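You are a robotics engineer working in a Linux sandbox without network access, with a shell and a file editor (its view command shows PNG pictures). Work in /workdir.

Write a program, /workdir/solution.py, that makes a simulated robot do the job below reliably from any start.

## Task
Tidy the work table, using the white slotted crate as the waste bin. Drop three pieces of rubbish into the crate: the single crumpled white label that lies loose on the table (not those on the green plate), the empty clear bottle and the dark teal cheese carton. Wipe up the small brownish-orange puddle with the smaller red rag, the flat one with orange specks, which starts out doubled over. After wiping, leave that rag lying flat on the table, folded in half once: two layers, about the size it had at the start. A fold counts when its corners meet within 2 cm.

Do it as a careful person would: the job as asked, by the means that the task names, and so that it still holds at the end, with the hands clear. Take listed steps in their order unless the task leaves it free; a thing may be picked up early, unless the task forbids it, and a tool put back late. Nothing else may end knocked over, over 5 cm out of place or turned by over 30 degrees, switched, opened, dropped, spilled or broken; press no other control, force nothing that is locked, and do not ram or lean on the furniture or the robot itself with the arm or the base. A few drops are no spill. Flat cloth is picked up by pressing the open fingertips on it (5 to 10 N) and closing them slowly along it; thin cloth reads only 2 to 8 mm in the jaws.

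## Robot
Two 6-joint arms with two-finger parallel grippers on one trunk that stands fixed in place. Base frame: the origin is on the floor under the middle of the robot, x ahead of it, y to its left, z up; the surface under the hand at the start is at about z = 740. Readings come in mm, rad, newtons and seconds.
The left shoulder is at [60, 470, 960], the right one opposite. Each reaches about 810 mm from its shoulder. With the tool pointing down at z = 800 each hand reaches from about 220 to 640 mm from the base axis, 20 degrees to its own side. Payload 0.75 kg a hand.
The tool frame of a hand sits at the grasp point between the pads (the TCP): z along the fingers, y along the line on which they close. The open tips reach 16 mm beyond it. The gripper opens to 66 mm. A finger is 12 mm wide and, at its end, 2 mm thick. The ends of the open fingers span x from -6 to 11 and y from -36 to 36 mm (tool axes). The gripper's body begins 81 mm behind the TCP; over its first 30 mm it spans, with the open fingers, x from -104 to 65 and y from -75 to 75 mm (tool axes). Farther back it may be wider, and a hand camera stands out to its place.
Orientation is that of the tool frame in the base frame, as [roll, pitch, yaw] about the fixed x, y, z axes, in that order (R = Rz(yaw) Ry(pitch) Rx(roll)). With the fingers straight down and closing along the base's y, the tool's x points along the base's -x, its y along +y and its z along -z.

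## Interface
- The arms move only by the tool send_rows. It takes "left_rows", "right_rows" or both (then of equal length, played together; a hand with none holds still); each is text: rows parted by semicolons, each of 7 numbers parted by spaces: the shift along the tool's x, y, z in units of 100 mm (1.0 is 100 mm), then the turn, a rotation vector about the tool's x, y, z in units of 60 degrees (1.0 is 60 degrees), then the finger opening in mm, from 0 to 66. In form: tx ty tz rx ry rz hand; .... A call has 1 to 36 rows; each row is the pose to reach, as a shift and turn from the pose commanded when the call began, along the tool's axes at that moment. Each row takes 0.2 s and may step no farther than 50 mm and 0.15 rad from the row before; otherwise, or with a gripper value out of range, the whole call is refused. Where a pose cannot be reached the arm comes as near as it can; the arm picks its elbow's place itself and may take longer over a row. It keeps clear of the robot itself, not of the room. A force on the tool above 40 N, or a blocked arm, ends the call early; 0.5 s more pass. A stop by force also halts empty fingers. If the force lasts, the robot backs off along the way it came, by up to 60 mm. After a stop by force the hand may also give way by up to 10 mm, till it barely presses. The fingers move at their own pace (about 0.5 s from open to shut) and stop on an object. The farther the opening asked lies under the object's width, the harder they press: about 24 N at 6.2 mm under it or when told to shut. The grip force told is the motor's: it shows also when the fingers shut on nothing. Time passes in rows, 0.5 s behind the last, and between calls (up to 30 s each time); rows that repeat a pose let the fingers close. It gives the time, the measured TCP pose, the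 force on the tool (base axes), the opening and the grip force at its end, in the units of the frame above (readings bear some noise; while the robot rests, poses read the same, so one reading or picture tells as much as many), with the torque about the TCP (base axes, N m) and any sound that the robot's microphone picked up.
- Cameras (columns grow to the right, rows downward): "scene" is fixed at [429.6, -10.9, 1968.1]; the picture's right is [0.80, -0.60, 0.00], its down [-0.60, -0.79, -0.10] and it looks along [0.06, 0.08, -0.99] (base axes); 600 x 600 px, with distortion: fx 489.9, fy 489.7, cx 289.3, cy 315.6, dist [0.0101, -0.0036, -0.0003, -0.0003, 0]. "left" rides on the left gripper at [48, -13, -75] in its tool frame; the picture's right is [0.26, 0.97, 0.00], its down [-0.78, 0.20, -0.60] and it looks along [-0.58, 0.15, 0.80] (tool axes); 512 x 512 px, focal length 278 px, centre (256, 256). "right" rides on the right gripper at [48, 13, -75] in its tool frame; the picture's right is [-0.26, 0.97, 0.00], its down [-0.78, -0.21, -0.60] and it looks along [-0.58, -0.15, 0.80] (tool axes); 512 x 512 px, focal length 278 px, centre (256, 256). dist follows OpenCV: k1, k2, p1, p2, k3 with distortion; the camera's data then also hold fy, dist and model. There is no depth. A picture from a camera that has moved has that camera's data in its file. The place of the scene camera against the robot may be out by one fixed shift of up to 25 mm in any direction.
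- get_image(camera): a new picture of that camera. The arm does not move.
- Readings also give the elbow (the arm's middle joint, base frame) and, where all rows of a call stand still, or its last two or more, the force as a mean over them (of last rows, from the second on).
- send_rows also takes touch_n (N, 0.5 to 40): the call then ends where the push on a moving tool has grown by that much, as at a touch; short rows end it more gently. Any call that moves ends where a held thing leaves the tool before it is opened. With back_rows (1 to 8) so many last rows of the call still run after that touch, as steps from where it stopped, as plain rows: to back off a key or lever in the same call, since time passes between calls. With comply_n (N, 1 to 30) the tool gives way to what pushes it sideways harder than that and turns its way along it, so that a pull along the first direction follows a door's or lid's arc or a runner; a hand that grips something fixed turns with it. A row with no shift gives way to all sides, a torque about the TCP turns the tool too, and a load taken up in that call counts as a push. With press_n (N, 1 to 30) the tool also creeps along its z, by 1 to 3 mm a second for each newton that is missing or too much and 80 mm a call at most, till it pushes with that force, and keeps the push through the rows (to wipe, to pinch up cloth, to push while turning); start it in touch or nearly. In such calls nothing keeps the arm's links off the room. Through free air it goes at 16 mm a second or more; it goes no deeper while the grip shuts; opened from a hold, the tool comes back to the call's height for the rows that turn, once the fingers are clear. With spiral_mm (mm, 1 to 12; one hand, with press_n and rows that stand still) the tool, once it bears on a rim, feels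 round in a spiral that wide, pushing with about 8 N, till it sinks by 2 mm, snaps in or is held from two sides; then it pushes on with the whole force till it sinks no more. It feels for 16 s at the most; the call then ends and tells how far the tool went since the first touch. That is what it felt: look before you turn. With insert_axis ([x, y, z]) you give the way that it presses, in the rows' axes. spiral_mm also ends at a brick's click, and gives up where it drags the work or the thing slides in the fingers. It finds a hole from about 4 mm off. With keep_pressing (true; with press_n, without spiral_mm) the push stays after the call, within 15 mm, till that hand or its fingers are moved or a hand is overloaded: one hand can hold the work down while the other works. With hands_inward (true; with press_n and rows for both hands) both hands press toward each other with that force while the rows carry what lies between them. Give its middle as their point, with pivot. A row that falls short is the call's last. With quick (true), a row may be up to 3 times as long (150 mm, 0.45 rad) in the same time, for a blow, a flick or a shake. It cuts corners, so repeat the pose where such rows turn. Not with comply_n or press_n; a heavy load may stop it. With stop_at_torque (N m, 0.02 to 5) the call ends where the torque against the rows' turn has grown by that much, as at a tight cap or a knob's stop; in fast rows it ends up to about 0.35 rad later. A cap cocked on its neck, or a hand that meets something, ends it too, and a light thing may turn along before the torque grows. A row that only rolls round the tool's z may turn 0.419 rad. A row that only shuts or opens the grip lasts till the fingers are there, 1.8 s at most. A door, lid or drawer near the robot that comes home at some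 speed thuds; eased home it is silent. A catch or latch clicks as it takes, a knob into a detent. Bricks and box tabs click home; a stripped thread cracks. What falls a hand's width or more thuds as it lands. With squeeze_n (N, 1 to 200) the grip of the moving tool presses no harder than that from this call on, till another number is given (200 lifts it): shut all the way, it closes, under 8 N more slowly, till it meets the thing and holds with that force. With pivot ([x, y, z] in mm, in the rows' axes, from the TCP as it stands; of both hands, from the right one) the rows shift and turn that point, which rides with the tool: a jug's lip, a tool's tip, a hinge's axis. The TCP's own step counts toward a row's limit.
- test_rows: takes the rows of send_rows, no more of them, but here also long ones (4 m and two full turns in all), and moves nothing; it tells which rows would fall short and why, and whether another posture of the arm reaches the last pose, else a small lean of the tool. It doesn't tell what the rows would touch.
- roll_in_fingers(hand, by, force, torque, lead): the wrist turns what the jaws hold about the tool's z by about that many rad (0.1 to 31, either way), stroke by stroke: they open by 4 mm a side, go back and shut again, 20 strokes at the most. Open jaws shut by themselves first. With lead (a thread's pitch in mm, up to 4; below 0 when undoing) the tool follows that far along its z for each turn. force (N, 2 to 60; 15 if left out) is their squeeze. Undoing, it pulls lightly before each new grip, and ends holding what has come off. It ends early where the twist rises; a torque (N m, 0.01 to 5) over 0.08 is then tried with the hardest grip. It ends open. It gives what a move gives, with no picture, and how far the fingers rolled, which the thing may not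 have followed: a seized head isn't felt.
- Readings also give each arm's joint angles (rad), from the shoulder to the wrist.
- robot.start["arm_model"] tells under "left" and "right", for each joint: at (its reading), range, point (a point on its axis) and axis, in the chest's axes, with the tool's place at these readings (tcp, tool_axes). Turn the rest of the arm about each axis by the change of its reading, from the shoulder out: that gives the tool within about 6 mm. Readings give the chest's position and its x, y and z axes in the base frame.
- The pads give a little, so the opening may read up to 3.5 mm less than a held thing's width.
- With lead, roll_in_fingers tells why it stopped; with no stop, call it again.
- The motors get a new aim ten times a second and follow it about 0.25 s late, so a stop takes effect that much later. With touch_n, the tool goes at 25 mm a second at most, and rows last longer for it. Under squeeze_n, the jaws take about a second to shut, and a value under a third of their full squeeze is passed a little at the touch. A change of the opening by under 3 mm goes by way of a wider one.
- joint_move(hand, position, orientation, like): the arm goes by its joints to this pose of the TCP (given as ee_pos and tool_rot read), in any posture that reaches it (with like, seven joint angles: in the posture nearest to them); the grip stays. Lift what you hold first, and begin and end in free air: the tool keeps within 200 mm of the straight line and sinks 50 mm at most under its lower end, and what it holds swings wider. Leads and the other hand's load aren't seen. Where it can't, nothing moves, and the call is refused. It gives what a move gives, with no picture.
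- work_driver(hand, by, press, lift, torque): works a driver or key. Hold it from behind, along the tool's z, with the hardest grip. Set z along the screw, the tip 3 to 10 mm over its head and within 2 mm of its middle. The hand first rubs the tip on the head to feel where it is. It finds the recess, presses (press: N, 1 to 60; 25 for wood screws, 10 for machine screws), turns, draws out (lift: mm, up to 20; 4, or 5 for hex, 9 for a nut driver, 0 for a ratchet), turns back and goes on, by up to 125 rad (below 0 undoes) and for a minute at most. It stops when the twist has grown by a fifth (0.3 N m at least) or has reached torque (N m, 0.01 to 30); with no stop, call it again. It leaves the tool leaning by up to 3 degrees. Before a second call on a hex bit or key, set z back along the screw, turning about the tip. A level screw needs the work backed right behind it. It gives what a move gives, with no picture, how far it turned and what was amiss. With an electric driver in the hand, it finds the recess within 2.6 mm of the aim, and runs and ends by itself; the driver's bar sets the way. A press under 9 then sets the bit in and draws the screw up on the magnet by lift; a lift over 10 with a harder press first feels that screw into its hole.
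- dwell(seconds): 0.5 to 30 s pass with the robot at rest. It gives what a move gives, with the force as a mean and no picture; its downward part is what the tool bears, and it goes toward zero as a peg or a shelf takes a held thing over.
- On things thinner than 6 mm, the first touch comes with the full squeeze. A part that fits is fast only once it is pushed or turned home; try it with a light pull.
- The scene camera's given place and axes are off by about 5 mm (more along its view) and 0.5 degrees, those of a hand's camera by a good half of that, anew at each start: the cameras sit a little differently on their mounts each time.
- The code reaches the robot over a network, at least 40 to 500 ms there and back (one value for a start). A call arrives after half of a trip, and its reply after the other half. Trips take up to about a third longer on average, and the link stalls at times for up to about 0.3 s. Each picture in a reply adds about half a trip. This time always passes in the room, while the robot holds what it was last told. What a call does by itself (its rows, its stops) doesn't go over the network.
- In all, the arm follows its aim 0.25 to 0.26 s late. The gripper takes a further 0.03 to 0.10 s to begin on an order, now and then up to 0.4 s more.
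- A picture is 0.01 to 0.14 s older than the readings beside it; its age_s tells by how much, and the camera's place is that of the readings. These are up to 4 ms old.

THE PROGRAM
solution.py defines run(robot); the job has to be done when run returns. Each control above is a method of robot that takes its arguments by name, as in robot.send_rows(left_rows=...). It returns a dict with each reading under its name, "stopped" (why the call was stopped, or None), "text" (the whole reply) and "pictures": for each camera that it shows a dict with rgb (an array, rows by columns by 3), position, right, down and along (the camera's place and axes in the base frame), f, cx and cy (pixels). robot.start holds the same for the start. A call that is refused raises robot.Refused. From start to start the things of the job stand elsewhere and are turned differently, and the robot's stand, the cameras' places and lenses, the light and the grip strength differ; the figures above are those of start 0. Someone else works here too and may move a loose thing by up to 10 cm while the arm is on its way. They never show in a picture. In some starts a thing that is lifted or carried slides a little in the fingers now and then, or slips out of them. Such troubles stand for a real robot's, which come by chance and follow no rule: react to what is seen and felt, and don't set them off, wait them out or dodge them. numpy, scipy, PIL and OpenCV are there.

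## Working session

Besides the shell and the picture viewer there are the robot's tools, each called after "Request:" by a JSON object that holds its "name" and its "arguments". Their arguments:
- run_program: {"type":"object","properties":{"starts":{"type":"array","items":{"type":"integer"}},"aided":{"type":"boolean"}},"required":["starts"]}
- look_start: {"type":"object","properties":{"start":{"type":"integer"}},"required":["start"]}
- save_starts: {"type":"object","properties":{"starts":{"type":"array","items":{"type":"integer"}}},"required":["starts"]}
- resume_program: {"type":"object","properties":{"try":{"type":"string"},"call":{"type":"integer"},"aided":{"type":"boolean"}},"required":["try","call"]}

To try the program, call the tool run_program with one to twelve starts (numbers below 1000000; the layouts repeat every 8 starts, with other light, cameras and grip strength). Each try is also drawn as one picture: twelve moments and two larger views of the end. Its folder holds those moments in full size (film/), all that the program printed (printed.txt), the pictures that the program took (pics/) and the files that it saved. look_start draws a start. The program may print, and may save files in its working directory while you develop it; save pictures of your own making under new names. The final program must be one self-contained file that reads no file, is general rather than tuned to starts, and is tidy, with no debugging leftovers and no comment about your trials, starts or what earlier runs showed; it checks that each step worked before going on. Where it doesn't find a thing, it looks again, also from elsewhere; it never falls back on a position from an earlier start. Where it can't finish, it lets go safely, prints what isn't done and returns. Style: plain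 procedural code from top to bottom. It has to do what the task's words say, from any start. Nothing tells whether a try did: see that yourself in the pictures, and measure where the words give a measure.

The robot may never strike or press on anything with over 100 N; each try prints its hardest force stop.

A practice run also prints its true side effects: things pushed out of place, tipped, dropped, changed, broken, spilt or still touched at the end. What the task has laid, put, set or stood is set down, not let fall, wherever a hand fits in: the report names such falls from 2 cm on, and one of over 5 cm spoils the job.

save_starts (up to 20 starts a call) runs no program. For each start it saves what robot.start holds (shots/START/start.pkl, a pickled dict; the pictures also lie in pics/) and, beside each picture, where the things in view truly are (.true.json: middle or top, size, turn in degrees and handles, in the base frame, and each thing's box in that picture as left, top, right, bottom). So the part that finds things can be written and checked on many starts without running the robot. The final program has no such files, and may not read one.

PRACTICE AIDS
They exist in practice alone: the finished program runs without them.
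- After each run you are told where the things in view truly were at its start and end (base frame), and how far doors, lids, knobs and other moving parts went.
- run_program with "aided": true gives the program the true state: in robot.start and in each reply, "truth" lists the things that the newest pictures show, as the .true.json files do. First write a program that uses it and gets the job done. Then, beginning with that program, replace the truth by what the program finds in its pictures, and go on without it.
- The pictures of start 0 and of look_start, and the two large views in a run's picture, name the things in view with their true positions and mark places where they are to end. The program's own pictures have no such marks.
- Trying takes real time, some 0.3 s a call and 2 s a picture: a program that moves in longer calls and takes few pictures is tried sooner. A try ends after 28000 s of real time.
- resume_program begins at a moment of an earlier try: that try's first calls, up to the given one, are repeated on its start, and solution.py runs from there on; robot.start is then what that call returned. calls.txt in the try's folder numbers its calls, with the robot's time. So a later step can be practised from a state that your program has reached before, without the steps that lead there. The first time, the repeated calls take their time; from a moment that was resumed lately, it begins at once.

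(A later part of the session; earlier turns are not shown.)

Request:
{"name": "run_program", "arguments": {"starts": [60,61,64,67,68,69,72,75,80,83], "aided": true}}

```text
start 60: the program ran to its end; ended at 102 s after 54 calls; force stops 0; side effects: none; picture: runs/035_start60/film.png
truly, at the start (base frame, mm): crumpled label middle [360.0, 350.0, 742.0], its own corners [[342.0, 370.0, 740.0], [338.0, 334.0, 742.0], [378.0, 330.0, 742.0], [382.0, 366.0, 740.0]], 100% lying open; slotted crate middle [716.0, 372.0, 812.0], turned -90.0 degrees; empty bottle middle [411.0, 251.0, 817.0], turned 167.0 degrees; cheese carton middle [320.0, 250.0, 757.0], turned -90.0 degrees; small rag middle [380.0, 130.0, 742.0], its own corners [[278.0, 126.0, 740.0], [300.0, 130.0, 743.0], [465.0, 86.0, 744.0], [446.0, 58.0, 740.0]], 69% lying open; white work table top [588.0, 67.0, 740.0], turned -90.0 degrees; bottle cap middle [411.0, 251.0, 888.0], turned 167.0 degrees; large rag middle [320.0, -370.0, 751.0], its own corners [[279.0, -273.0, 740.0], [336.0, -466.0, 740.0], [389.0, -445.0, 740.0], [337.0, -270.0, 740.0]], 43% lying open; paper strip middle [551.0, -281.0, 740.0], its own corners [[562.0, -274.0, 741.0], [522.0, -284.0, 740.0], [524.0, -290.0, 740.0], [578.0, -281.0, 741.0]], 100% lying open; label sheet middle [701.0, -394.0, 741.0], its own corners [[560.0, -267.0, 740.0], [530.0, -475.0, 740.0], [840.0, -520.0, 746.0], [870.0, -313.0, 751.0]], 100% lying open; paper strip middle [706.0, -343.0, 741.0], its own corners [[593.0, -338.0, 741.0], [593.0, -341.0, 741.0], [815.0, -360.0, 744.0], [767.0, -340.0, 741.0]], 100% lying open
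truly, at the end (base frame, mm): crumpled label middle [662.0, 323.0, 750.0], its own corners [[651.0, 344.0, 749.0], [682.0, 326.0, 745.0], [656.0, 306.0, 745.0], [652.0, 330.0, 755.0]], 62% lying open; slotted crate middle [714.0, 367.0, 812.0], turned -90.0 degrees; empty bottle middle [411.0, 251.0, 817.0], turned 167.0 degrees; cheese carton middle [320.0, 250.0, 757.0], turned -90.0 degrees; small rag middle [380.0, 130.0, 742.0], its own corners [[278.0, 126.0, 740.0], [300.0, 130.0, 743.0], [465.0, 86.0, 744.0], [446.0, 58.0, 740.0]], 69% lying open; white work table top [588.0, 67.0, 740.0], turned -90.0 degrees; bottle cap middle [411.0, 251.0, 888.0], turned 167.0 degrees; large rag middle [320.0, -370.0, 751.0], its own corners [[279.0, -273.0, 740.0], [336.0, -466.0, 740.0], [389.0, -445.0, 740.0], [337.0, -270.0, 740.0]], 43% lying open; bottle cap middle [769.0, 150.0, 888.0], turned 25.0 degrees; bottle cap middle [822.0, 165.0, 888.0], turned -102.0 degrees; bottle cap middle [690.0, 86.0, 888.0], turned -94.0 degrees; drink bottle middle [769.0, 150.0, 817.0], turned 25.0 degrees; bottle cap middle [779.0, 95.0, 888.0], turned 80.0 degrees; drink bottle middle [822.0, 165.0, 817.0], turned -102.0 degrees; labelled bottle middle [690.0, 86.0, 817.0], turned -94.0 degrees; bottle cap middle [883.0, 154.0, 888.0], turned 9.0 degrees
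TRUE [ 21.  -8.  13. -31.] = [23. 34.] top 751 open 0.69 calls 55 cpu 12

start 61: the program ran to its end; ended at 118 s after 58 calls; force stops 1, the hardest at 40 N; side effects: none; picture: runs/035_start61/film.png
truly, at the start (base frame, mm): crumpled label middle [360.0, 200.0, 742.0], its own corners [[342.0, 220.0, 740.0], [338.0, 184.0, 742.0], [378.0, 180.0, 742.0], [382.0, 216.0, 740.0]], 100% lying open; slotted crate middle [708.0, 359.0, 812.0], turned -60.0 degrees; empty bottle middle [521.0, 8.0, 817.0], turned 78.0 degrees; cheese carton middle [320.0, 100.0, 757.0], turned -90.0 degrees; small rag middle [380.0, -20.0, 742.0], its own corners [[278.0, -24.0, 740.0], [300.0, -20.0, 743.0], [465.0, -64.0, 744.0], [446.0, -92.0, 740.0]], 69% lying open; white work table top [588.0, -83.0, 740.0], turned -90.0 degrees; bottle cap middle [521.0, 8.0, 888.0], turned 78.0 degrees; paper label middle [526.0, -175.0, 750.0], its own corners [[505.0, -192.0, 756.0], [510.0, -152.0, 756.0], [548.0, -157.0, 746.0], [543.0, -197.0, 745.0]], 100% lying open; paper label middle [542.0, -141.0, 751.0], its own corners [[557.0, -165.0, 745.0], [565.0, -126.0, 748.0], [528.0, -119.0, 762.0], [518.0, -157.0, 753.0]], 100% lying open; paper label middle [540.0, -151.0, 751.0], its own corners [[516.0, -141.0, 761.0], [552.0, -126.0, 752.0], [566.0, -162.0, 746.0], [528.0, -177.0, 749.0]], 100% lying open; glue cap middle [461.0, -271.0, 753.0], turned -56.0 degrees; paper label middle [537.0, -206.0, 748.0], its own corners [[516.0, -188.0, 753.0], [520.0, -228.0, 753.0], [559.0, -223.0, 746.0], [554.0, -184.0, 743.0]], 100% lying open; paper label middle [581.0, -115.0, 750.0], its own corners [[608.0, -107.0, 750.0], [573.0, -89.0, 759.0], [554.0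, -123.0, 751.0], [589.0, -141.0, 743.0]], 100% lying open; paper label middle [565.0, -163.0, 745.0], its own corners [[575.0, -189.0, 744.0], [591.0, -152.0, 744.0], [554.0, -137.0, 749.0], [539.0, -174.0, 748.0]], 100% lying open; paper label middle [554.0, -193.0, 745.0], its own corners [[566.0, -219.0, 744.0], [529.0, -205.0, 750.0], [543.0, -167.0, 746.0], [580.0, -182.0, 743.0]], 100% lying open; paper label middle [545.0, -218.0, 748.0], its own corners [[521.0, -204.0, 751.0], [531.0, -242.0, 753.0], [569.0, -233.0, 746.0], [559.0, -194.0, 745.0]], 100% lying open
truly, at the end (base frame, mm): crumpled label middle [699.0, 356.0, 753.0], its own corners [[688.0, 355.0, 765.0], [708.0, 353.0, 746.0], [692.0, 356.0, 755.0], [690.0, 358.0, 753.0]], 15% lying open; slotted crate middle [707.0, 360.0, 812.0], turned -60.0 degrees; empty bottle middle [521.0, 8.0, 817.0], turned 78.0 degrees; cheese carton middle [320.0, 100.0, 757.0], turned -90.0 degrees; small rag middle [380.0, -20.0, 742.0], its own corners [[278.0, -24.0, 740.0], [300.0, -20.0, 743.0], [465.0, -64.0, 744.0], [446.0, -92.0, 740.0]], 69% lying open; white work table top [588.0, -83.0, 740.0], turned -90.0 degrees; large rag middle [320.0, -520.0, 751.0], its own corners [[279.0, -423.0, 740.0], [336.0, -616.0, 740.0], [389.0, -595.0, 740.0], [337.0, -420.0, 740.0]], 43% lying open; paper strip middle [551.0, -431.0, 740.0], its own corners [[562.0, -424.0, 741.0], [522.0, -434.0, 740.0], [524.0, -440.0, 740.0], [578.0, -431.0, 741.0]], 100% lying open; bottle cap middle [521.0, 8.0, 888.0], turned 78.0 degrees; glue cap middle [461.0, -271.0, 753.0], turned -56.0 degrees; bottle cap middle [769.0, 0.0, 888.0], turned 25.0 degrees; bottle cap middle [822.0, 15.0, 888.0], turned -102.0 degrees
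TRUE [ 21.  -8.  13. -31.] = [23. 34.] top 751 open 0.69 calls 59 cpu 13

start 64: the program ran to its end; ended at 107 s after 53 calls; force stops 0; side effects: none; picture: runs/035_start64/film.png
truly, at the start (base frame, mm): crumpled label middle [360.0, 200.0, 742.0], its own corners [[342.0, 220.0, 740.0], [338.0, 183.0, 742.0], [378.0, 180.0, 742.0], [382.0, 216.0, 740.0]], 100% lying open; slotted crate middle [785.0, 331.0, 812.0], turned -6.0 degrees; empty bottle middle [432.0, 248.0, 817.0], turned -44.0 degrees; cheese carton middle [320.0, 100.0, 757.0], turned -90.0 degrees; small rag middle [380.0, -20.0, 742.0], its own corners [[278.0, -24.0, 740.0], [300.0, -20.0, 743.0], [465.0, -64.0, 744.0], [446.0, -92.0, 740.0]], 69% lying open; white work table top [587.0, -84.0, 740.0], turned -90.0 degrees; bottle cap middle [432.0, 248.0, 888.0], turned -44.0 degrees; glue cap middle [461.0, -271.0, 753.0], turned -57.0 degrees; paper label middle [526.0, -175.0, 750.0], its own corners [[505.0, -192.0, 756.0], [510.0, -153.0, 756.0], [548.0, -157.0, 746.0], [543.0, -197.0, 745.0]], 100% lying open; paper label middle [542.0, -142.0, 751.0], its own corners [[557.0, -165.0, 745.0], [565.0, -126.0, 748.0], [528.0, -120.0, 762.0], [518.0, -157.0, 753.0]], 100% lying open; paper label middle [540.0, -152.0, 751.0], its own corners [[516.0, -141.0, 761.0], [552.0, -126.0, 752.0], [566.0, -163.0, 746.0], [528.0, -177.0, 749.0]], 100% lying open; paper label middle [537.0, -206.0, 748.0], its own corners [[516.0, -188.0, 753.0], [520.0, -228.0, 753.0], [559.0, -224.0, 746.0], [554.0, -184.0, 743.0]], 100% lying open; paper label middle [565.0, -163.0, 745.0], its own corners [[575.0, -189.0, 744.0], [591.0, -152.0, 744.0], [554.0, -137.0, 749.0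], [539.0, -174.0, 748.0]], 100% lying open; paper label middle [581.0, -115.0, 750.0], its own corners [[608.0, -107.0, 750.0], [573.0, -89.0, 759.0], [554.0, -123.0, 751.0], [589.0, -141.0, 743.0]], 100% lying open; paper label middle [545.0, -219.0, 748.0], its own corners [[521.0, -204.0, 751.0], [531.0, -243.0, 753.0], [569.0, -233.0, 746.0], [559.0, -194.0, 745.0]], 100% lying open; paper label middle [554.0, -193.0, 745.0], its own corners [[566.0, -219.0, 744.0], [529.0, -205.0, 750.0], [543.0, -168.0, 746.0], [580.0, -182.0, 743.0]], 100% lying open
truly, at the end (base frame, mm): slotted crate middle [772.0, 333.0, 812.0], turned -5.0 degrees; empty bottle middle [432.0, 248.0, 817.0], turned -44.0 degrees; cheese carton middle [320.0, 100.0, 757.0], turned -90.0 degrees; small rag middle [380.0, -20.0, 742.0], its own corners [[278.0, -24.0, 740.0], [300.0, -20.0, 743.0], [465.0, -64.0, 744.0], [446.0, -92.0, 740.0]], 69% lying open; white work table top [587.0, -84.0, 740.0], turned -90.0 degrees; large rag middle [320.0, -520.0, 751.0], its own corners [[279.0, -423.0, 740.0], [336.0, -616.0, 740.0], [389.0, -596.0, 740.0], [337.0, -421.0, 740.0]], 43% lying open; bottle cap middle [432.0, 248.0, 888.0], turned -44.0 degrees; paper strip middle [551.0, -431.0, 740.0], its own corners [[562.0, -424.0, 741.0], [522.0, -434.0, 740.0], [524.0, -441.0, 740.0], [578.0, -431.0, 741.0]], 100% lying open; glue cap middle [461.0, -271.0, 753.0], turned -57.0 degrees; bottle cap middle [769.0, -1.0, 888.0], turned 25.0 degrees; bottle cap middle [822.0, 15.0, 888.0], turned -102.0 degrees
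TRUE [ 21.  -8.  13. -31.] = [23. 34.] top 751 open 0.69 calls 54 cpu 11

start 67: the program ran to its end; ended at 197 s after 107 calls; force stops 0; side effects: none; picture: runs/035_start67/film.png
truly, at the start (base frame, mm): crumpled label middle [360.0, 200.0, 742.0], its own corners [[342.0, 220.0, 740.0], [338.0, 183.0, 742.0], [378.0, 180.0, 742.0], [382.0, 216.0, 740.0]], 100% lying open; slotted crate middle [751.0, 328.0, 812.0], turned -99.0 degrees; empty bottle middle [443.0, 228.0, 817.0], turned -32.0 degrees; cheese carton middle [320.0, 100.0, 757.0], turned -90.0 degrees; small rag middle [380.0, -20.0, 742.0], its own corners [[278.0, -24.0, 740.0], [300.0, -20.0, 743.0], [465.0, -64.0, 744.0], [446.0, -92.0, 740.0]], 69% lying open; white work table top [587.0, -84.0, 740.0], turned -90.0 degrees; bottle cap middle [443.0, 228.0, 888.0], turned -32.0 degrees; glue cap middle [461.0, -271.0, 753.0], turned -57.0 degrees; paper label middle [526.0, -175.0, 750.0], its own corners [[505.0, -192.0, 756.0], [510.0, -153.0, 756.0], [548.0, -157.0, 746.0], [543.0, -197.0, 745.0]], 100% lying open; paper label middle [542.0, -142.0, 751.0], its own corners [[557.0, -165.0, 745.0], [565.0, -126.0, 748.0], [528.0, -120.0, 762.0], [518.0, -157.0, 753.0]], 100% lying open; paper label middle [540.0, -152.0, 751.0], its own corners [[516.0, -141.0, 761.0], [552.0, -126.0, 752.0], [566.0, -163.0, 746.0], [528.0, -177.0, 749.0]], 100% lying open; paper label middle [537.0, -206.0, 748.0], its own corners [[516.0, -188.0, 753.0], [520.0, -228.0, 753.0], [559.0, -224.0, 746.0], [554.0, -184.0, 743.0]], 100% lying open; paper label middle [545.0, -219.0, 748.0], its own corners [[521.0, -204.0, 751.0], [531.0, -243.0, 753.0], [569.0, -233.0, 746.0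], [559.0, -194.0, 745.0]], 100% lying open; paper label middle [554.0, -193.0, 745.0], its own corners [[566.0, -219.0, 744.0], [529.0, -205.0, 750.0], [543.0, -168.0, 746.0], [580.0, -182.0, 743.0]], 100% lying open; paper label middle [565.0, -163.0, 745.0], its own corners [[575.0, -189.0, 744.0], [591.0, -152.0, 744.0], [554.0, -137.0, 749.0], [539.0, -174.0, 748.0]], 100% lying open; paper label middle [581.0, -115.0, 750.0], its own corners [[608.0, -107.0, 750.0], [573.0, -89.0, 759.0], [554.0, -123.0, 751.0], [589.0, -141.0, 743.0]], 100% lying open
truly, at the end (base frame, mm): crumpled label middle [646.0, 409.0, 1038.0], its own corners [[630.0, 395.0, 1031.0], [651.0, 392.0, 1051.0], [652.0, 415.0, 1055.0], [657.0, 420.0, 1023.0]], 47% lying open; slotted crate middle [753.0, 343.0, 812.0], turned -101.0 degrees; empty bottle middle [443.0, 228.0, 817.0], turned -32.0 degrees; cheese carton middle [318.0, 102.0, 757.0], turned -87.0 degrees; small rag middle [380.0, -20.0, 742.0], its own corners [[278.0, -24.0, 740.0], [300.0, -20.0, 743.0], [465.0, -64.0, 744.0], [446.0, -92.0, 740.0]], 69% lying open; white work table top [587.0, -84.0, 740.0], turned -90.0 degrees; large rag middle [320.0, -520.0, 751.0], its own corners [[279.0, -423.0, 740.0], [336.0, -616.0, 740.0], [389.0, -596.0, 740.0], [337.0, -421.0, 740.0]], 43% lying open; bottle cap middle [443.0, 228.0, 888.0], turned -32.0 degrees; paper strip middle [551.0, -431.0, 740.0], its own corners [[562.0, -424.0, 741.0], [522.0, -434.0, 740.0], [524.0, -441.0, 740.0], [578.0, -431.0, 741.0]], 100% lying open; glue cap middle [461.0, -271.0, 753.0], turned -57.0 degrees; bottle cap middle [769.0, -1.0, 888.0], turned 25.0 degrees; bottle cap middle [822.0, 15.0, 888.0], turned -102.0 degrees
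TRUE [ 21.  -8.  13. -31.] = [23. 34.] top 751 open 0.69 calls 108 cpu 21

start 68: the program ran to its end; ended at 106 s after 57 calls; force stops 0; side effects: none; picture: runs/035_start68/film.png
truly, at the start (base frame, mm): crumpled label middle [360.0, 350.0, 742.0], its own corners [[342.0, 370.0, 740.0], [338.0, 334.0, 742.0], [378.0, 330.0, 742.0], [382.0, 366.0, 740.0]], 100% lying open; slotted crate middle [716.0, 372.0, 812.0], turned -90.0 degrees; empty bottle middle [411.0, 251.0, 817.0], turned 167.0 degrees; cheese carton middle [320.0, 250.0, 757.0], turned -90.0 degrees; small rag middle [380.0, 130.0, 742.0], its own corners [[278.0, 126.0, 740.0], [300.0, 130.0, 743.0], [465.0, 86.0, 744.0], [446.0, 58.0, 740.0]], 69% lying open; white work table top [588.0, 67.0, 740.0], turned -90.0 degrees; large rag middle [320.0, -370.0, 751.0], its own corners [[279.0, -273.0, 740.0], [336.0, -466.0, 740.0], [389.0, -445.0, 740.0], [337.0, -270.0, 740.0]], 43% lying open; bottle cap middle [411.0, 251.0, 888.0], turned 167.0 degrees; paper strip middle [551.0, -281.0, 740.0], its own corners [[562.0, -274.0, 741.0], [522.0, -284.0, 740.0], [524.0, -290.0, 740.0], [578.0, -281.0, 741.0]], 100% lying open; label sheet middle [701.0, -394.0, 741.0], its own corners [[560.0, -267.0, 740.0], [530.0, -475.0, 740.0], [840.0, -520.0, 746.0], [870.0, -313.0, 751.0]], 100% lying open; paper strip middle [706.0, -343.0, 741.0], its own corners [[593.0, -338.0, 741.0], [593.0, -341.0, 741.0], [815.0, -360.0, 744.0], [767.0, -340.0, 741.0]], 100% lying open
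truly, at the end (base frame, mm): crumpled label middle [664.0, 346.0, 751.0], its own corners [[644.0, 334.0, 745.0], [676.0, 342.0, 745.0], [675.0, 345.0, 761.0], [666.0, 364.0, 745.0]], 53% lying open; slotted crate middle [714.0, 371.0, 812.0], turned -90.0 degrees; empty bottle middle [411.0, 251.0, 817.0], turned 167.0 degrees; cheese carton middle [320.0, 250.0, 757.0], turned -90.0 degrees; small rag middle [380.0, 130.0, 742.0], its own corners [[278.0, 126.0, 740.0], [300.0, 130.0, 743.0], [465.0, 86.0, 744.0], [446.0, 58.0, 740.0]], 69% lying open; white work table top [588.0, 67.0, 740.0], turned -90.0 degrees; bottle cap middle [411.0, 251.0, 888.0], turned 167.0 degrees; large rag middle [320.0, -370.0, 751.0], its own corners [[279.0, -273.0, 740.0], [336.0, -466.0, 740.0], [389.0, -445.0, 740.0], [337.0, -270.0, 740.0]], 43% lying open; bottle cap middle [769.0, 150.0, 888.0], turned 25.0 degrees; bottle cap middle [822.0, 165.0, 888.0], turned -102.0 degrees; bottle cap middle [690.0, 86.0, 888.0], turned -94.0 degrees; drink bottle middle [769.0, 150.0, 817.0], turned 25.0 degrees; bottle cap middle [779.0, 95.0, 888.0], turned 80.0 degrees; drink bottle middle [822.0, 165.0, 817.0], turned -102.0 degrees; labelled bottle middle [690.0, 86.0, 817.0], turned -94.0 degrees; bottle cap middle [883.0, 154.0, 888.0], turned 9.0 degrees
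TRUE [ 21.  -8.  13. -31.] = [23. 34.] top 751 open 0.69 calls 58 cpu 11

start 69: the program ran to its end; ended at 97 s after 56 calls; force stops 0; side effects: none; picture: runs/035_start69/film.png
truly, at the start (base frame, mm): crumpled label middle [360.0, 200.0, 742.0], its own corners [[342.0, 220.0, 740.0], [338.0, 183.0, 742.0], [378.0, 180.0, 742.0], [382.0, 216.0, 740.0]], 100% lying open; slotted crate middle [708.0, 359.0, 812.0], turned -61.0 degrees; empty bottle middle [521.0, 8.0, 817.0], turned 78.0 degrees; cheese carton middle [320.0, 100.0, 757.0], turned -90.0 degrees; small rag middle [380.0, -20.0, 742.0], its own corners [[278.0, -24.0, 740.0], [300.0, -20.0, 743.0], [465.0, -64.0, 744.0], [446.0, -92.0, 740.0]], 69% lying open; white work table top [587.0, -84.0, 740.0], turned -90.0 degrees; bottle cap middle [521.0, 8.0, 888.0], turned 78.0 degrees; glue cap middle [461.0, -271.0, 753.0], turned -57.0 degrees; paper label middle [526.0, -175.0, 750.0], its own corners [[505.0, -192.0, 756.0], [510.0, -153.0, 756.0], [548.0, -157.0, 746.0], [543.0, -197.0, 745.0]], 100% lying open; paper label middle [542.0, -142.0, 751.0], its own corners [[557.0, -165.0, 745.0], [565.0, -126.0, 748.0], [528.0, -120.0, 762.0], [518.0, -157.0, 753.0]], 100% lying open; paper label middle [540.0, -152.0, 751.0], its own corners [[516.0, -141.0, 761.0], [552.0, -126.0, 752.0], [566.0, -163.0, 746.0], [528.0, -177.0, 749.0]], 100% lying open; paper label middle [537.0, -206.0, 748.0], its own corners [[516.0, -188.0, 753.0], [520.0, -228.0, 753.0], [559.0, -224.0, 746.0], [554.0, -184.0, 743.0]], 100% lying open; paper label middle [545.0, -219.0, 748.0], its own corners [[521.0, -204.0, 751.0], [531.0, -243.0, 753.0], [569.0, -233.0, 746.0], [559.0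, -194.0, 745.0]], 100% lying open; paper label middle [554.0, -193.0, 745.0], its own corners [[566.0, -219.0, 744.0], [529.0, -205.0, 750.0], [543.0, -168.0, 746.0], [580.0, -182.0, 743.0]], 100% lying open; paper label middle [581.0, -115.0, 750.0], its own corners [[608.0, -107.0, 750.0], [573.0, -89.0, 759.0], [554.0, -123.0, 751.0], [589.0, -141.0, 743.0]], 100% lying open; paper label middle [567.0, -169.0, 746.0], its own corners [[545.0, -187.0, 746.0], [585.0, -191.0, 744.0], [589.0, -151.0, 745.0], [549.0, -148.0, 749.0]], 100% lying open
truly, at the end (base frame, mm): crumpled label middle [701.0, 366.0, 749.0], its own corners [[692.0, 384.0, 753.0], [693.0, 358.0, 755.0], [714.0, 372.0, 752.0], [692.0, 365.0, 745.0]], 39% lying open; slotted crate middle [708.0, 363.0, 812.0], turned -61.0 degrees; empty bottle middle [521.0, 8.0, 817.0], turned 78.0 degrees; cheese carton middle [320.0, 100.0, 757.0], turned -90.0 degrees; small rag middle [380.0, -20.0, 742.0], its own corners [[278.0, -24.0, 740.0], [300.0, -20.0, 743.0], [465.0, -64.0, 744.0], [446.0, -92.0, 740.0]], 69% lying open; white work table top [587.0, -84.0, 740.0], turned -90.0 degrees; large rag middle [320.0, -520.0, 751.0], its own corners [[279.0, -423.0, 740.0], [336.0, -616.0, 740.0], [389.0, -596.0, 740.0], [337.0, -421.0, 740.0]], 43% lying open; paper strip middle [551.0, -431.0, 740.0], its own corners [[562.0, -424.0, 741.0], [522.0, -434.0, 740.0], [524.0, -441.0, 740.0], [578.0, -431.0, 741.0]], 100% lying open; bottle cap middle [521.0, 8.0, 888.0], turned 78.0 degrees; glue cap middle [461.0, -271.0, 753.0], turned -57.0 degrees; bottle cap middle [769.0, -1.0, 888.0], turned 25.0 degrees
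TRUE [ 21.  -8.  13. -31.] = [23. 34.] top 751 open 0.69 calls 57 cpu 11

start 72: the program ran to its end; ended at 160 s after 98 calls; force stops 0; side effects: spoilt label on the floor; picture: runs/035_start72/film.png
truly, at the start (base frame, mm): crumpled label middle [360.0, 200.0, 742.0], its own corners [[342.0, 220.0, 740.0], [338.0, 183.0, 742.0], [378.0, 180.0, 742.0], [382.0, 216.0, 740.0]], 100% lying open; slotted crate middle [785.0, 331.0, 812.0], turned -6.0 degrees; empty bottle middle [432.0, 248.0, 817.0], turned -44.0 degrees; cheese carton middle [320.0, 100.0, 757.0], turned -90.0 degrees; small rag middle [380.0, -20.0, 742.0], its own corners [[278.0, -24.0, 740.0], [300.0, -20.0, 743.0], [465.0, -64.0, 744.0], [446.0, -92.0, 740.0]], 69% lying open; white work table top [587.0, -84.0, 740.0], turned -90.0 degrees; bottle cap middle [432.0, 248.0, 888.0], turned -44.0 degrees; glue cap middle [461.0, -271.0, 753.0], turned -57.0 degrees; paper label middle [526.0, -175.0, 750.0], its own corners [[505.0, -192.0, 756.0], [510.0, -153.0, 756.0], [548.0, -157.0, 746.0], [543.0, -197.0, 745.0]], 100% lying open; paper label middle [542.0, -142.0, 751.0], its own corners [[557.0, -165.0, 745.0], [565.0, -126.0, 748.0], [528.0, -120.0, 762.0], [518.0, -157.0, 753.0]], 100% lying open; paper label middle [540.0, -152.0, 751.0], its own corners [[516.0, -141.0, 761.0], [552.0, -126.0, 752.0], [566.0, -163.0, 746.0], [528.0, -177.0, 749.0]], 100% lying open; paper label middle [537.0, -206.0, 748.0], its own corners [[516.0, -188.0, 753.0], [520.0, -228.0, 753.0], [559.0, -224.0, 746.0], [554.0, -184.0, 743.0]], 100% lying open
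truly, at the end (base frame, mm): crumpled label middle [625.0, 1317.0, 11.0], its own corners [[608.0, 1311.0, 0.0], [624.0, 1337.0, 9.0], [647.0, 1311.0, 0.0], [628.0, 1303.0, 24.0]], 69% lying open; slotted crate middle [784.0, 331.0, 812.0], turned -6.0 degrees; empty bottle middle [432.0, 248.0, 817.0], turned -44.0 degrees; cheese carton middle [318.0, 102.0, 757.0], turned -87.0 degrees; small rag middle [380.0, -20.0, 742.0], its own corners [[278.0, -24.0, 740.0], [300.0, -20.0, 743.0], [465.0, -64.0, 744.0], [446.0, -92.0, 740.0]], 69% lying open; white work table top [587.0, -84.0, 740.0], turned -90.0 degrees; large rag middle [320.0, -520.0, 751.0], its own corners [[279.0, -423.0, 740.0], [336.0, -616.0, 740.0], [389.0, -596.0, 740.0], [337.0, -421.0, 740.0]], 43% lying open; bottle cap middle [432.0, 248.0, 888.0], turned -44.0 degrees; paper strip middle [551.0, -431.0, 740.0], its own corners [[562.0, -424.0, 741.0], [522.0, -434.0, 740.0], [524.0, -441.0, 740.0], [578.0, -431.0, 741.0]], 100% lying open; glue cap middle [461.0, -271.0, 753.0], turned -57.0 degrees
TRUE [ 21.  -8.  13. -31.] = [23. 34.] top 751 open 0.69 calls 99 cpu 20

start 75: the program ran to its end; ended at 107 s after 57 calls; force stops 0; side effects: none; picture: runs/035_start75/film.png
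truly, at the start (base frame, mm): crumpled label middle [360.0, 200.0, 742.0], its own corners [[342.0, 220.0, 740.0], [338.0, 183.0, 742.0], [378.0, 180.0, 742.0], [382.0, 216.0, 740.0]], 100% lying open; slotted crate middle [751.0, 328.0, 812.0], turned -99.0 degrees; empty bottle middle [443.0, 228.0, 817.0], turned -32.0 degrees; cheese carton middle [320.0, 100.0, 757.0], turned -90.0 degrees; small rag middle [380.0, -20.0, 742.0], its own corners [[278.0, -24.0, 740.0], [300.0, -20.0, 743.0], [465.0, -64.0, 744.0], [446.0, -92.0, 740.0]], 69% lying open; white work table top [587.0, -84.0, 740.0], turned -90.0 degrees; bottle cap middle [443.0, 228.0, 888.0], turned -32.0 degrees; glue cap middle [461.0, -271.0, 753.0], turned -57.0 degrees; paper label middle [526.0, -175.0, 750.0], its own corners [[505.0, -192.0, 756.0], [510.0, -153.0, 756.0], [548.0, -157.0, 746.0], [543.0, -197.0, 745.0]], 100% lying open; paper label middle [542.0, -142.0, 751.0], its own corners [[557.0, -165.0, 745.0], [565.0, -126.0, 748.0], [528.0, -120.0, 762.0], [518.0, -157.0, 753.0]], 100% lying open; paper label middle [540.0, -152.0, 751.0], its own corners [[516.0, -141.0, 761.0], [552.0, -126.0, 752.0], [566.0, -163.0, 746.0], [528.0, -177.0, 749.0]], 100% lying open; paper label middle [537.0, -206.0, 748.0], its own corners [[516.0, -188.0, 753.0], [520.0, -228.0, 753.0], [559.0, -224.0, 746.0], [554.0, -184.0, 743.0]], 100% lying open; paper label middle [545.0, -219.0, 748.0], its own corners [[521.0, -204.0, 751.0], [531.0, -243.0, 753.0], [569.0, -233.0, 746.0], [559.0, -194.0, 745.0]], 100% lying open; paper label middle [565.0, -163.0, 745.0], its own corners [[575.0, -189.0, 744.0], [591.0, -152.0, 744.0], [554.0, -137.0, 749.0], [539.0, -174.0, 748.0]], 100% lying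 open; paper label middle [554.0, -193.0, 745.0], its own corners [[566.0, -219.0, 744.0], [529.0, -205.0, 750.0], [543.0, -168.0, 746.0], [580.0, -182.0, 743.0]], 100% lying open; paper label middle [581.0, -115.0, 750.0], its own corners [[608.0, -107.0, 750.0], [573.0, -89.0, 759.0], [554.0, -123.0, 751.0], [589.0, -141.0, 743.0]], 100% lying open
truly, at the end (base frame, mm): crumpled label middle [731.0, 335.0, 755.0], its own corners [[731.0, 321.0, 745.0], [751.0, 343.0, 747.0], [712.0, 346.0, 745.0], [722.0, 332.0, 775.0]], 50% lying open; slotted crate middle [750.0, 330.0, 812.0], turned -99.0 degrees; empty bottle middle [443.0, 228.0, 817.0], turned -32.0 degrees; cheese carton middle [318.0, 101.0, 757.0], turned -87.0 degrees; small rag middle [380.0, -20.0, 742.0], its own corners [[278.0, -24.0, 740.0], [300.0, -20.0, 743.0], [465.0, -64.0, 744.0], [446.0, -92.0, 740.0]], 69% lying open; white work table top [587.0, -84.0, 740.0], turned -90.0 degrees; bottle cap middle [443.0, 228.0, 888.0], turned -32.0 degrees; large rag middle [320.0, -520.0, 751.0], its own corners [[279.0, -423.0, 740.0], [336.0, -616.0, 740.0], [389.0, -596.0, 740.0], [337.0, -421.0, 740.0]], 43% lying open; paper strip middle [551.0, -431.0, 740.0], its own corners [[562.0, -424.0, 741.0], [522.0, -434.0, 740.0], [524.0, -441.0, 740.0], [578.0, -431.0, 741.0]], 100% lying open; glue cap middle [461.0, -271.0, 753.0], turned -57.0 degrees; bottle cap middle [769.0, -1.0, 888.0], turned 25.0 degrees; bottle cap middle [822.0, 15.0, 888.0], turned -102.0 degrees; drink bottle middle [769.0, -1.0, 817.0], turned 25.0 degrees
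TRUE [ 21.  -8.  13. -31.] = [23. 34.] top 751 open 0.69 calls 58 cpu 12

start 80: the program ran to its end; ended at 100 s after 55 calls; force stops 0; side effects: none; picture: runs/035_start80/film.png
truly, at the start (base frame, mm): crumpled label middle [360.0, 200.0, 742.0], its own corners [[342.0, 220.0, 740.0], [338.0, 183.0, 742.0], [378.0, 180.0, 742.0], [382.0, 216.0, 740.0]], 100% lying open; slotted crate middle [785.0, 331.0, 812.0], turned -6.0 degrees; empty bottle middle [432.0, 248.0, 817.0], turned -44.0 degrees; cheese carton middle [320.0, 100.0, 757.0], turned -90.0 degrees; small rag middle [380.0, -20.0, 742.0], its own corners [[278.0, -24.0, 740.0], [300.0, -20.0, 743.0], [465.0, -64.0, 744.0], [446.0, -92.0, 740.0]], 69% lying open; white work table top [587.0, -84.0, 740.0], turned -90.0 degrees; bottle cap middle [432.0, 248.0, 888.0], turned -44.0 degrees; paper label middle [526.0, -175.0, 750.0], its own corners [[505.0, -192.0, 756.0], [510.0, -153.0, 756.0], [548.0, -157.0, 746.0], [543.0, -197.0, 745.0]], 100% lying open; paper label middle [542.0, -142.0, 751.0], its own corners [[557.0, -165.0, 745.0], [565.0, -126.0, 748.0], [528.0, -120.0, 762.0], [518.0, -157.0, 753.0]], 100% lying open; paper label middle [540.0, -152.0, 751.0], its own corners [[516.0, -141.0, 761.0], [552.0, -126.0, 752.0], [566.0, -163.0, 746.0], [528.0, -177.0, 749.0]], 100% lying open; glue cap middle [461.0, -271.0, 753.0], turned -57.0 degrees; paper label middle [537.0, -206.0, 748.0], its own corners [[516.0, -188.0, 753.0], [520.0, -228.0, 753.0], [559.0, -224.0, 746.0], [554.0, -184.0, 743.0]], 100% lying open; paper label middle [581.0, -115.0, 750.0], its own corners [[608.0, -107.0, 750.0], [573.0, -89.0, 759.0], [554.0, -123.0, 751.0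], [589.0, -141.0, 743.0]], 100% lying open; paper label middle [565.0, -163.0, 745.0], its own corners [[575.0, -189.0, 744.0], [591.0, -152.0, 744.0], [554.0, -137.0, 749.0], [539.0, -174.0, 748.0]], 100% lying open; paper label middle [554.0, -193.0, 745.0], its own corners [[566.0, -219.0, 744.0], [529.0, -205.0, 750.0], [543.0, -168.0, 746.0], [580.0, -182.0, 743.0]], 100% lying open; paper label middle [545.0, -219.0, 748.0], its own corners [[521.0, -204.0, 751.0], [531.0, -243.0, 753.0], [569.0, -233.0, 746.0], [559.0, -194.0, 745.0]], 100% lying open
truly, at the end (base frame, mm): crumpled label middle [752.0, 374.0, 748.0], its own corners [[769.0, 365.0, 747.0], [754.0, 363.0, 750.0], [749.0, 389.0, 746.0], [739.0, 369.0, 747.0]], 36% lying open; slotted crate middle [785.0, 332.0, 812.0], turned -6.0 degrees; empty bottle middle [432.0, 248.0, 817.0], turned -44.0 degrees; cheese carton middle [319.0, 100.0, 757.0], turned -89.0 degrees; small rag middle [380.0, -20.0, 742.0], its own corners [[278.0, -24.0, 740.0], [300.0, -20.0, 743.0], [465.0, -64.0, 744.0], [446.0, -92.0, 740.0]], 69% lying open; white work table top [587.0, -84.0, 740.0], turned -90.0 degrees; large rag middle [320.0, -520.0, 751.0], its own corners [[279.0, -423.0, 740.0], [336.0, -616.0, 740.0], [389.0, -596.0, 740.0], [337.0, -421.0, 740.0]], 43% lying open; bottle cap middle [432.0, 248.0, 888.0], turned -44.0 degrees; paper strip middle [551.0, -431.0, 740.0], its own corners [[562.0, -424.0, 741.0], [522.0, -434.0, 740.0], [524.0, -441.0, 740.0], [578.0, -431.0, 741.0]], 100% lying open; glue cap middle [461.0, -271.0, 753.0], turned -57.0 degrees; bottle cap middle [769.0, -1.0, 888.0], turned 25.0 degrees; bottle cap middle [822.0, 15.0, 888.0], turned -102.0 degrees
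TRUE [ 21.  -8.  13. -31.] = [23. 34.] top 751 open 0.69 calls 56 cpu 13

start 83: the program ran to its end; ended at 106 s after 55 calls; force stops 0; side effects: none; picture: runs/035_start83/film.png
truly, at the start (base frame, mm): crumpled label middle [360.0, 200.0, 742.0], its own corners [[342.0, 220.0, 740.0], [338.0, 183.0, 742.0], [378.0, 180.0, 742.0], [382.0, 216.0, 740.0]], 100% lying open; slotted crate middle [751.0, 328.0, 812.0], turned -99.0 degrees; empty bottle middle [443.0, 228.0, 817.0], turned -32.0 degrees; cheese carton middle [320.0, 100.0, 757.0], turned -90.0 degrees; small rag middle [380.0, -20.0, 742.0], its own corners [[278.0, -24.0, 740.0], [300.0, -20.0, 743.0], [465.0, -64.0, 744.0], [446.0, -92.0, 740.0]], 69% lying open; white work table top [587.0, -84.0, 740.0], turned -90.0 degrees; bottle cap middle [443.0, 228.0, 888.0], turned -32.0 degrees; glue cap middle [461.0, -271.0, 753.0], turned -57.0 degrees; paper label middle [526.0, -175.0, 750.0], its own corners [[505.0, -192.0, 756.0], [510.0, -153.0, 756.0], [548.0, -157.0, 746.0], [543.0, -197.0, 745.0]], 100% lying open; paper label middle [542.0, -142.0, 751.0], its own corners [[557.0, -165.0, 745.0], [565.0, -126.0, 748.0], [528.0, -120.0, 762.0], [518.0, -157.0, 753.0]], 100% lying open; paper label middle [540.0, -152.0, 751.0], its own corners [[516.0, -141.0, 761.0], [552.0, -126.0, 752.0], [566.0, -163.0, 746.0], [528.0, -177.0, 749.0]], 100% lying open; paper label middle [537.0, -206.0, 748.0], its own corners [[516.0, -188.0, 753.0], [520.0, -228.0, 753.0], [559.0, -224.0, 746.0], [554.0, -184.0, 743.0]], 100% lying open; paper label middle [545.0, -219.0, 748.0], its own corners [[521.0, -204.0, 751.0], [531.0, -243.0, 753.0], [569.0, -233.0, 746.0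], [559.0, -194.0, 745.0]], 100% lying open; paper label middle [554.0, -193.0, 745.0], its own corners [[566.0, -219.0, 744.0], [529.0, -205.0, 750.0], [543.0, -168.0, 746.0], [580.0, -182.0, 743.0]], 100% lying open; paper label middle [581.0, -115.0, 750.0], its own corners [[608.0, -107.0, 750.0], [573.0, -89.0, 759.0], [554.0, -123.0, 751.0], [589.0, -141.0, 743.0]], 100% lying open; paper label middle [567.0, -169.0, 746.0], its own corners [[545.0, -187.0, 746.0], [585.0, -191.0, 744.0], [589.0, -151.0, 745.0], [549.0, -148.0, 749.0]], 100% lying open
truly, at the end (base frame, mm): crumpled label middle [733.0, 362.0, 751.0], its own corners [[715.0, 346.0, 747.0], [747.0, 350.0, 756.0], [742.0, 364.0, 745.0], [724.0, 381.0, 762.0]], 60% lying open; slotted crate middle [751.0, 331.0, 812.0], turned -100.0 degrees; empty bottle middle [443.0, 228.0, 817.0], turned -32.0 degrees; cheese carton middle [319.0, 101.0, 757.0], turned -88.0 degrees; small rag middle [380.0, -20.0, 742.0], its own corners [[278.0, -24.0, 740.0], [300.0, -20.0, 743.0], [465.0, -64.0, 744.0], [446.0, -92.0, 740.0]], 69% lying open; white work table top [587.0, -84.0, 740.0], turned -90.0 degrees; bottle cap middle [443.0, 228.0, 888.0], turned -32.0 degrees; large rag middle [320.0, -520.0, 751.0], its own corners [[279.0, -423.0, 740.0], [336.0, -616.0, 740.0], [389.0, -596.0, 740.0], [337.0, -421.0, 740.0]], 43% lying open; paper strip middle [551.0, -431.0, 740.0], its own corners [[562.0, -424.0, 741.0], [522.0, -434.0, 740.0], [524.0, -441.0, 740.0], [578.0, -431.0, 741.0]], 100% lying open; glue cap middle [461.0, -271.0, 753.0], turned -57.0 degrees; bottle cap middle [769.0, -1.0, 888.0], turned 25.0 degrees; bottle cap middle [822.0, 15.0, 888.0], turned -102.0 degrees
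TRUE [ 21.  -8.  13. -31.] = [23. 34.] top 751 open 0.69 calls 56 cpu 11
```

```bash
cd /workdir; for r in runs/035_*; do echo "${r: -2} $(grep -h '^LAB' $r/note.txt | sed 's/^LAB //' | tr '\n' '#' | sed 's/#end/ end/g') $(grep -m1 pose_in_crate $r/note.txt | sed 's/.*z\[/z[/')"; done
```

```text
60 dir 25 lean -28 roll 0 open 65 z762: |w40.3 [ 1 -1] r18 t23 f0.99 |w23.0 [ 0 -3] r18 t31 f0.56 |w5.4 [ 2 -2] r77 t32 f0.22 g3 end [662.0, 323.0, 750.0] off [34] {}# z[ 40.  -8. -91.] 
61 dir 19 lean -24 roll 0 open 66 z758: ! |w40.0 [ 0 -2] r4 t17 f0.88 |w23.9 [1 3] r152 t23 f0.28 |w1.9 [0 4] r94 t22 f0.11 g30 end [699.0, 356.0, 753.0] off [5] {}# z[ 40.  -7. -91.] 
64 dir 154 lean -32 roll 0 open 66 z758: ! |w40.3 [0 2] r156 t14 f0.87 |w24.2 [ 0 13] r110 t13 f0.82 |w1.3 [-1 13] r111 t18 f0.59 g28 end [-1830.0, 810.0, 1297.0] off [2595] {}# z[ 40.  -5. -91.] 
67 dir 151 lean 24 roll 0 open 65 z754: ! |w40.0 [ 3 -4] r151 t15 f0.86 |w24.4 [  0 -17] r111 t13 f0.86 |w0.0 [-53  36] r38 t14 f0.92 g16#dir 45 lean -24 roll 0 open 66 z758: |w40.6 [5 4] r59 t15 f0.80 ! |w23.8 [ 0 26] r114 t13 f0.75 |w1.1 [-6 26] r135 t12 f0.75 g21 end [645.0, 410.0, 1037.0] off [77, 130, 20] {}# z[ 40.  -7. -91.] 
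68 dir 25 lean -28 roll 0 open 65 z761: |w40.3 [ 5 -2] r16 t15 f0.96 |w23.8 [ 4 -5] r4 t14 f0.68 |w0.7 [-1 -7] r174 t14 f0.48 g32 end [664.0, 346.0, 751.0] off [19] {}# z[ 40.  -8. -91.] 
69 dir 17 lean -23 roll 0 open 66 z757: ! ! |w40.0 [-1  3] r18 t15 f0.88 |w24.4 [-6  4] r28 t21 f0.51 |w1.8 [-2  3] r83 t21 f0.23 g13 end [701.0, 366.0, 749.0] off [12] {}# z[ 40.  -7. -91.] 
72 dir 149 lean -32 roll 0 open 66 z758: |w38.1 [-3 -6] r0 t30 f0.83 |w25.1 [ 99 -99] r121 t99 f0.41 |w0.0 [ 99 -99] r129 t99 f0.80 g26 end [625.0, 1317.0, 11.0] off [938, 876] {'label': Trouble('the label is neither on the table nor to be seen in the crate')}# z[ 58.  -7. -81.] 
75 dir 144 lean 23 roll 0 open 66 z754: |w39.4 [4 8] r151 t32 f0.54 |w25.0 [ 1 17] r131 t32 f0.44 |w2.5 [ 2 23] r106 t33 f0.35 g5 end [731.0, 335.0, 755.0] off [32] {}# z[ 40.  -7. -91.] 
80 dir 160 lean -36 roll 0 open 63 z758: |w41.4 [ 0 -1] r163 t16 f0.92 |w25.2 [-1 -4] r40 t26 f0.37 |w1.5 [-3 -5] r103 t26 f0.16 g22 end [752.0, 374.0, 748.0] off [18] {}# z[ 58.  -7. -81.] 
83 dir 149 lean 24 roll 0 open 65 z754: |w38.0 [6 4] r161 t26 f0.74 ! |w24.0 [ 8 24] r29 t32 f0.48 |w1.2 [ 6 25] r60 t34 f0.35 g17 end [733.0, 362.0, 751.0] off [28] {}# z[ 40.  -7. -91.] 
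```

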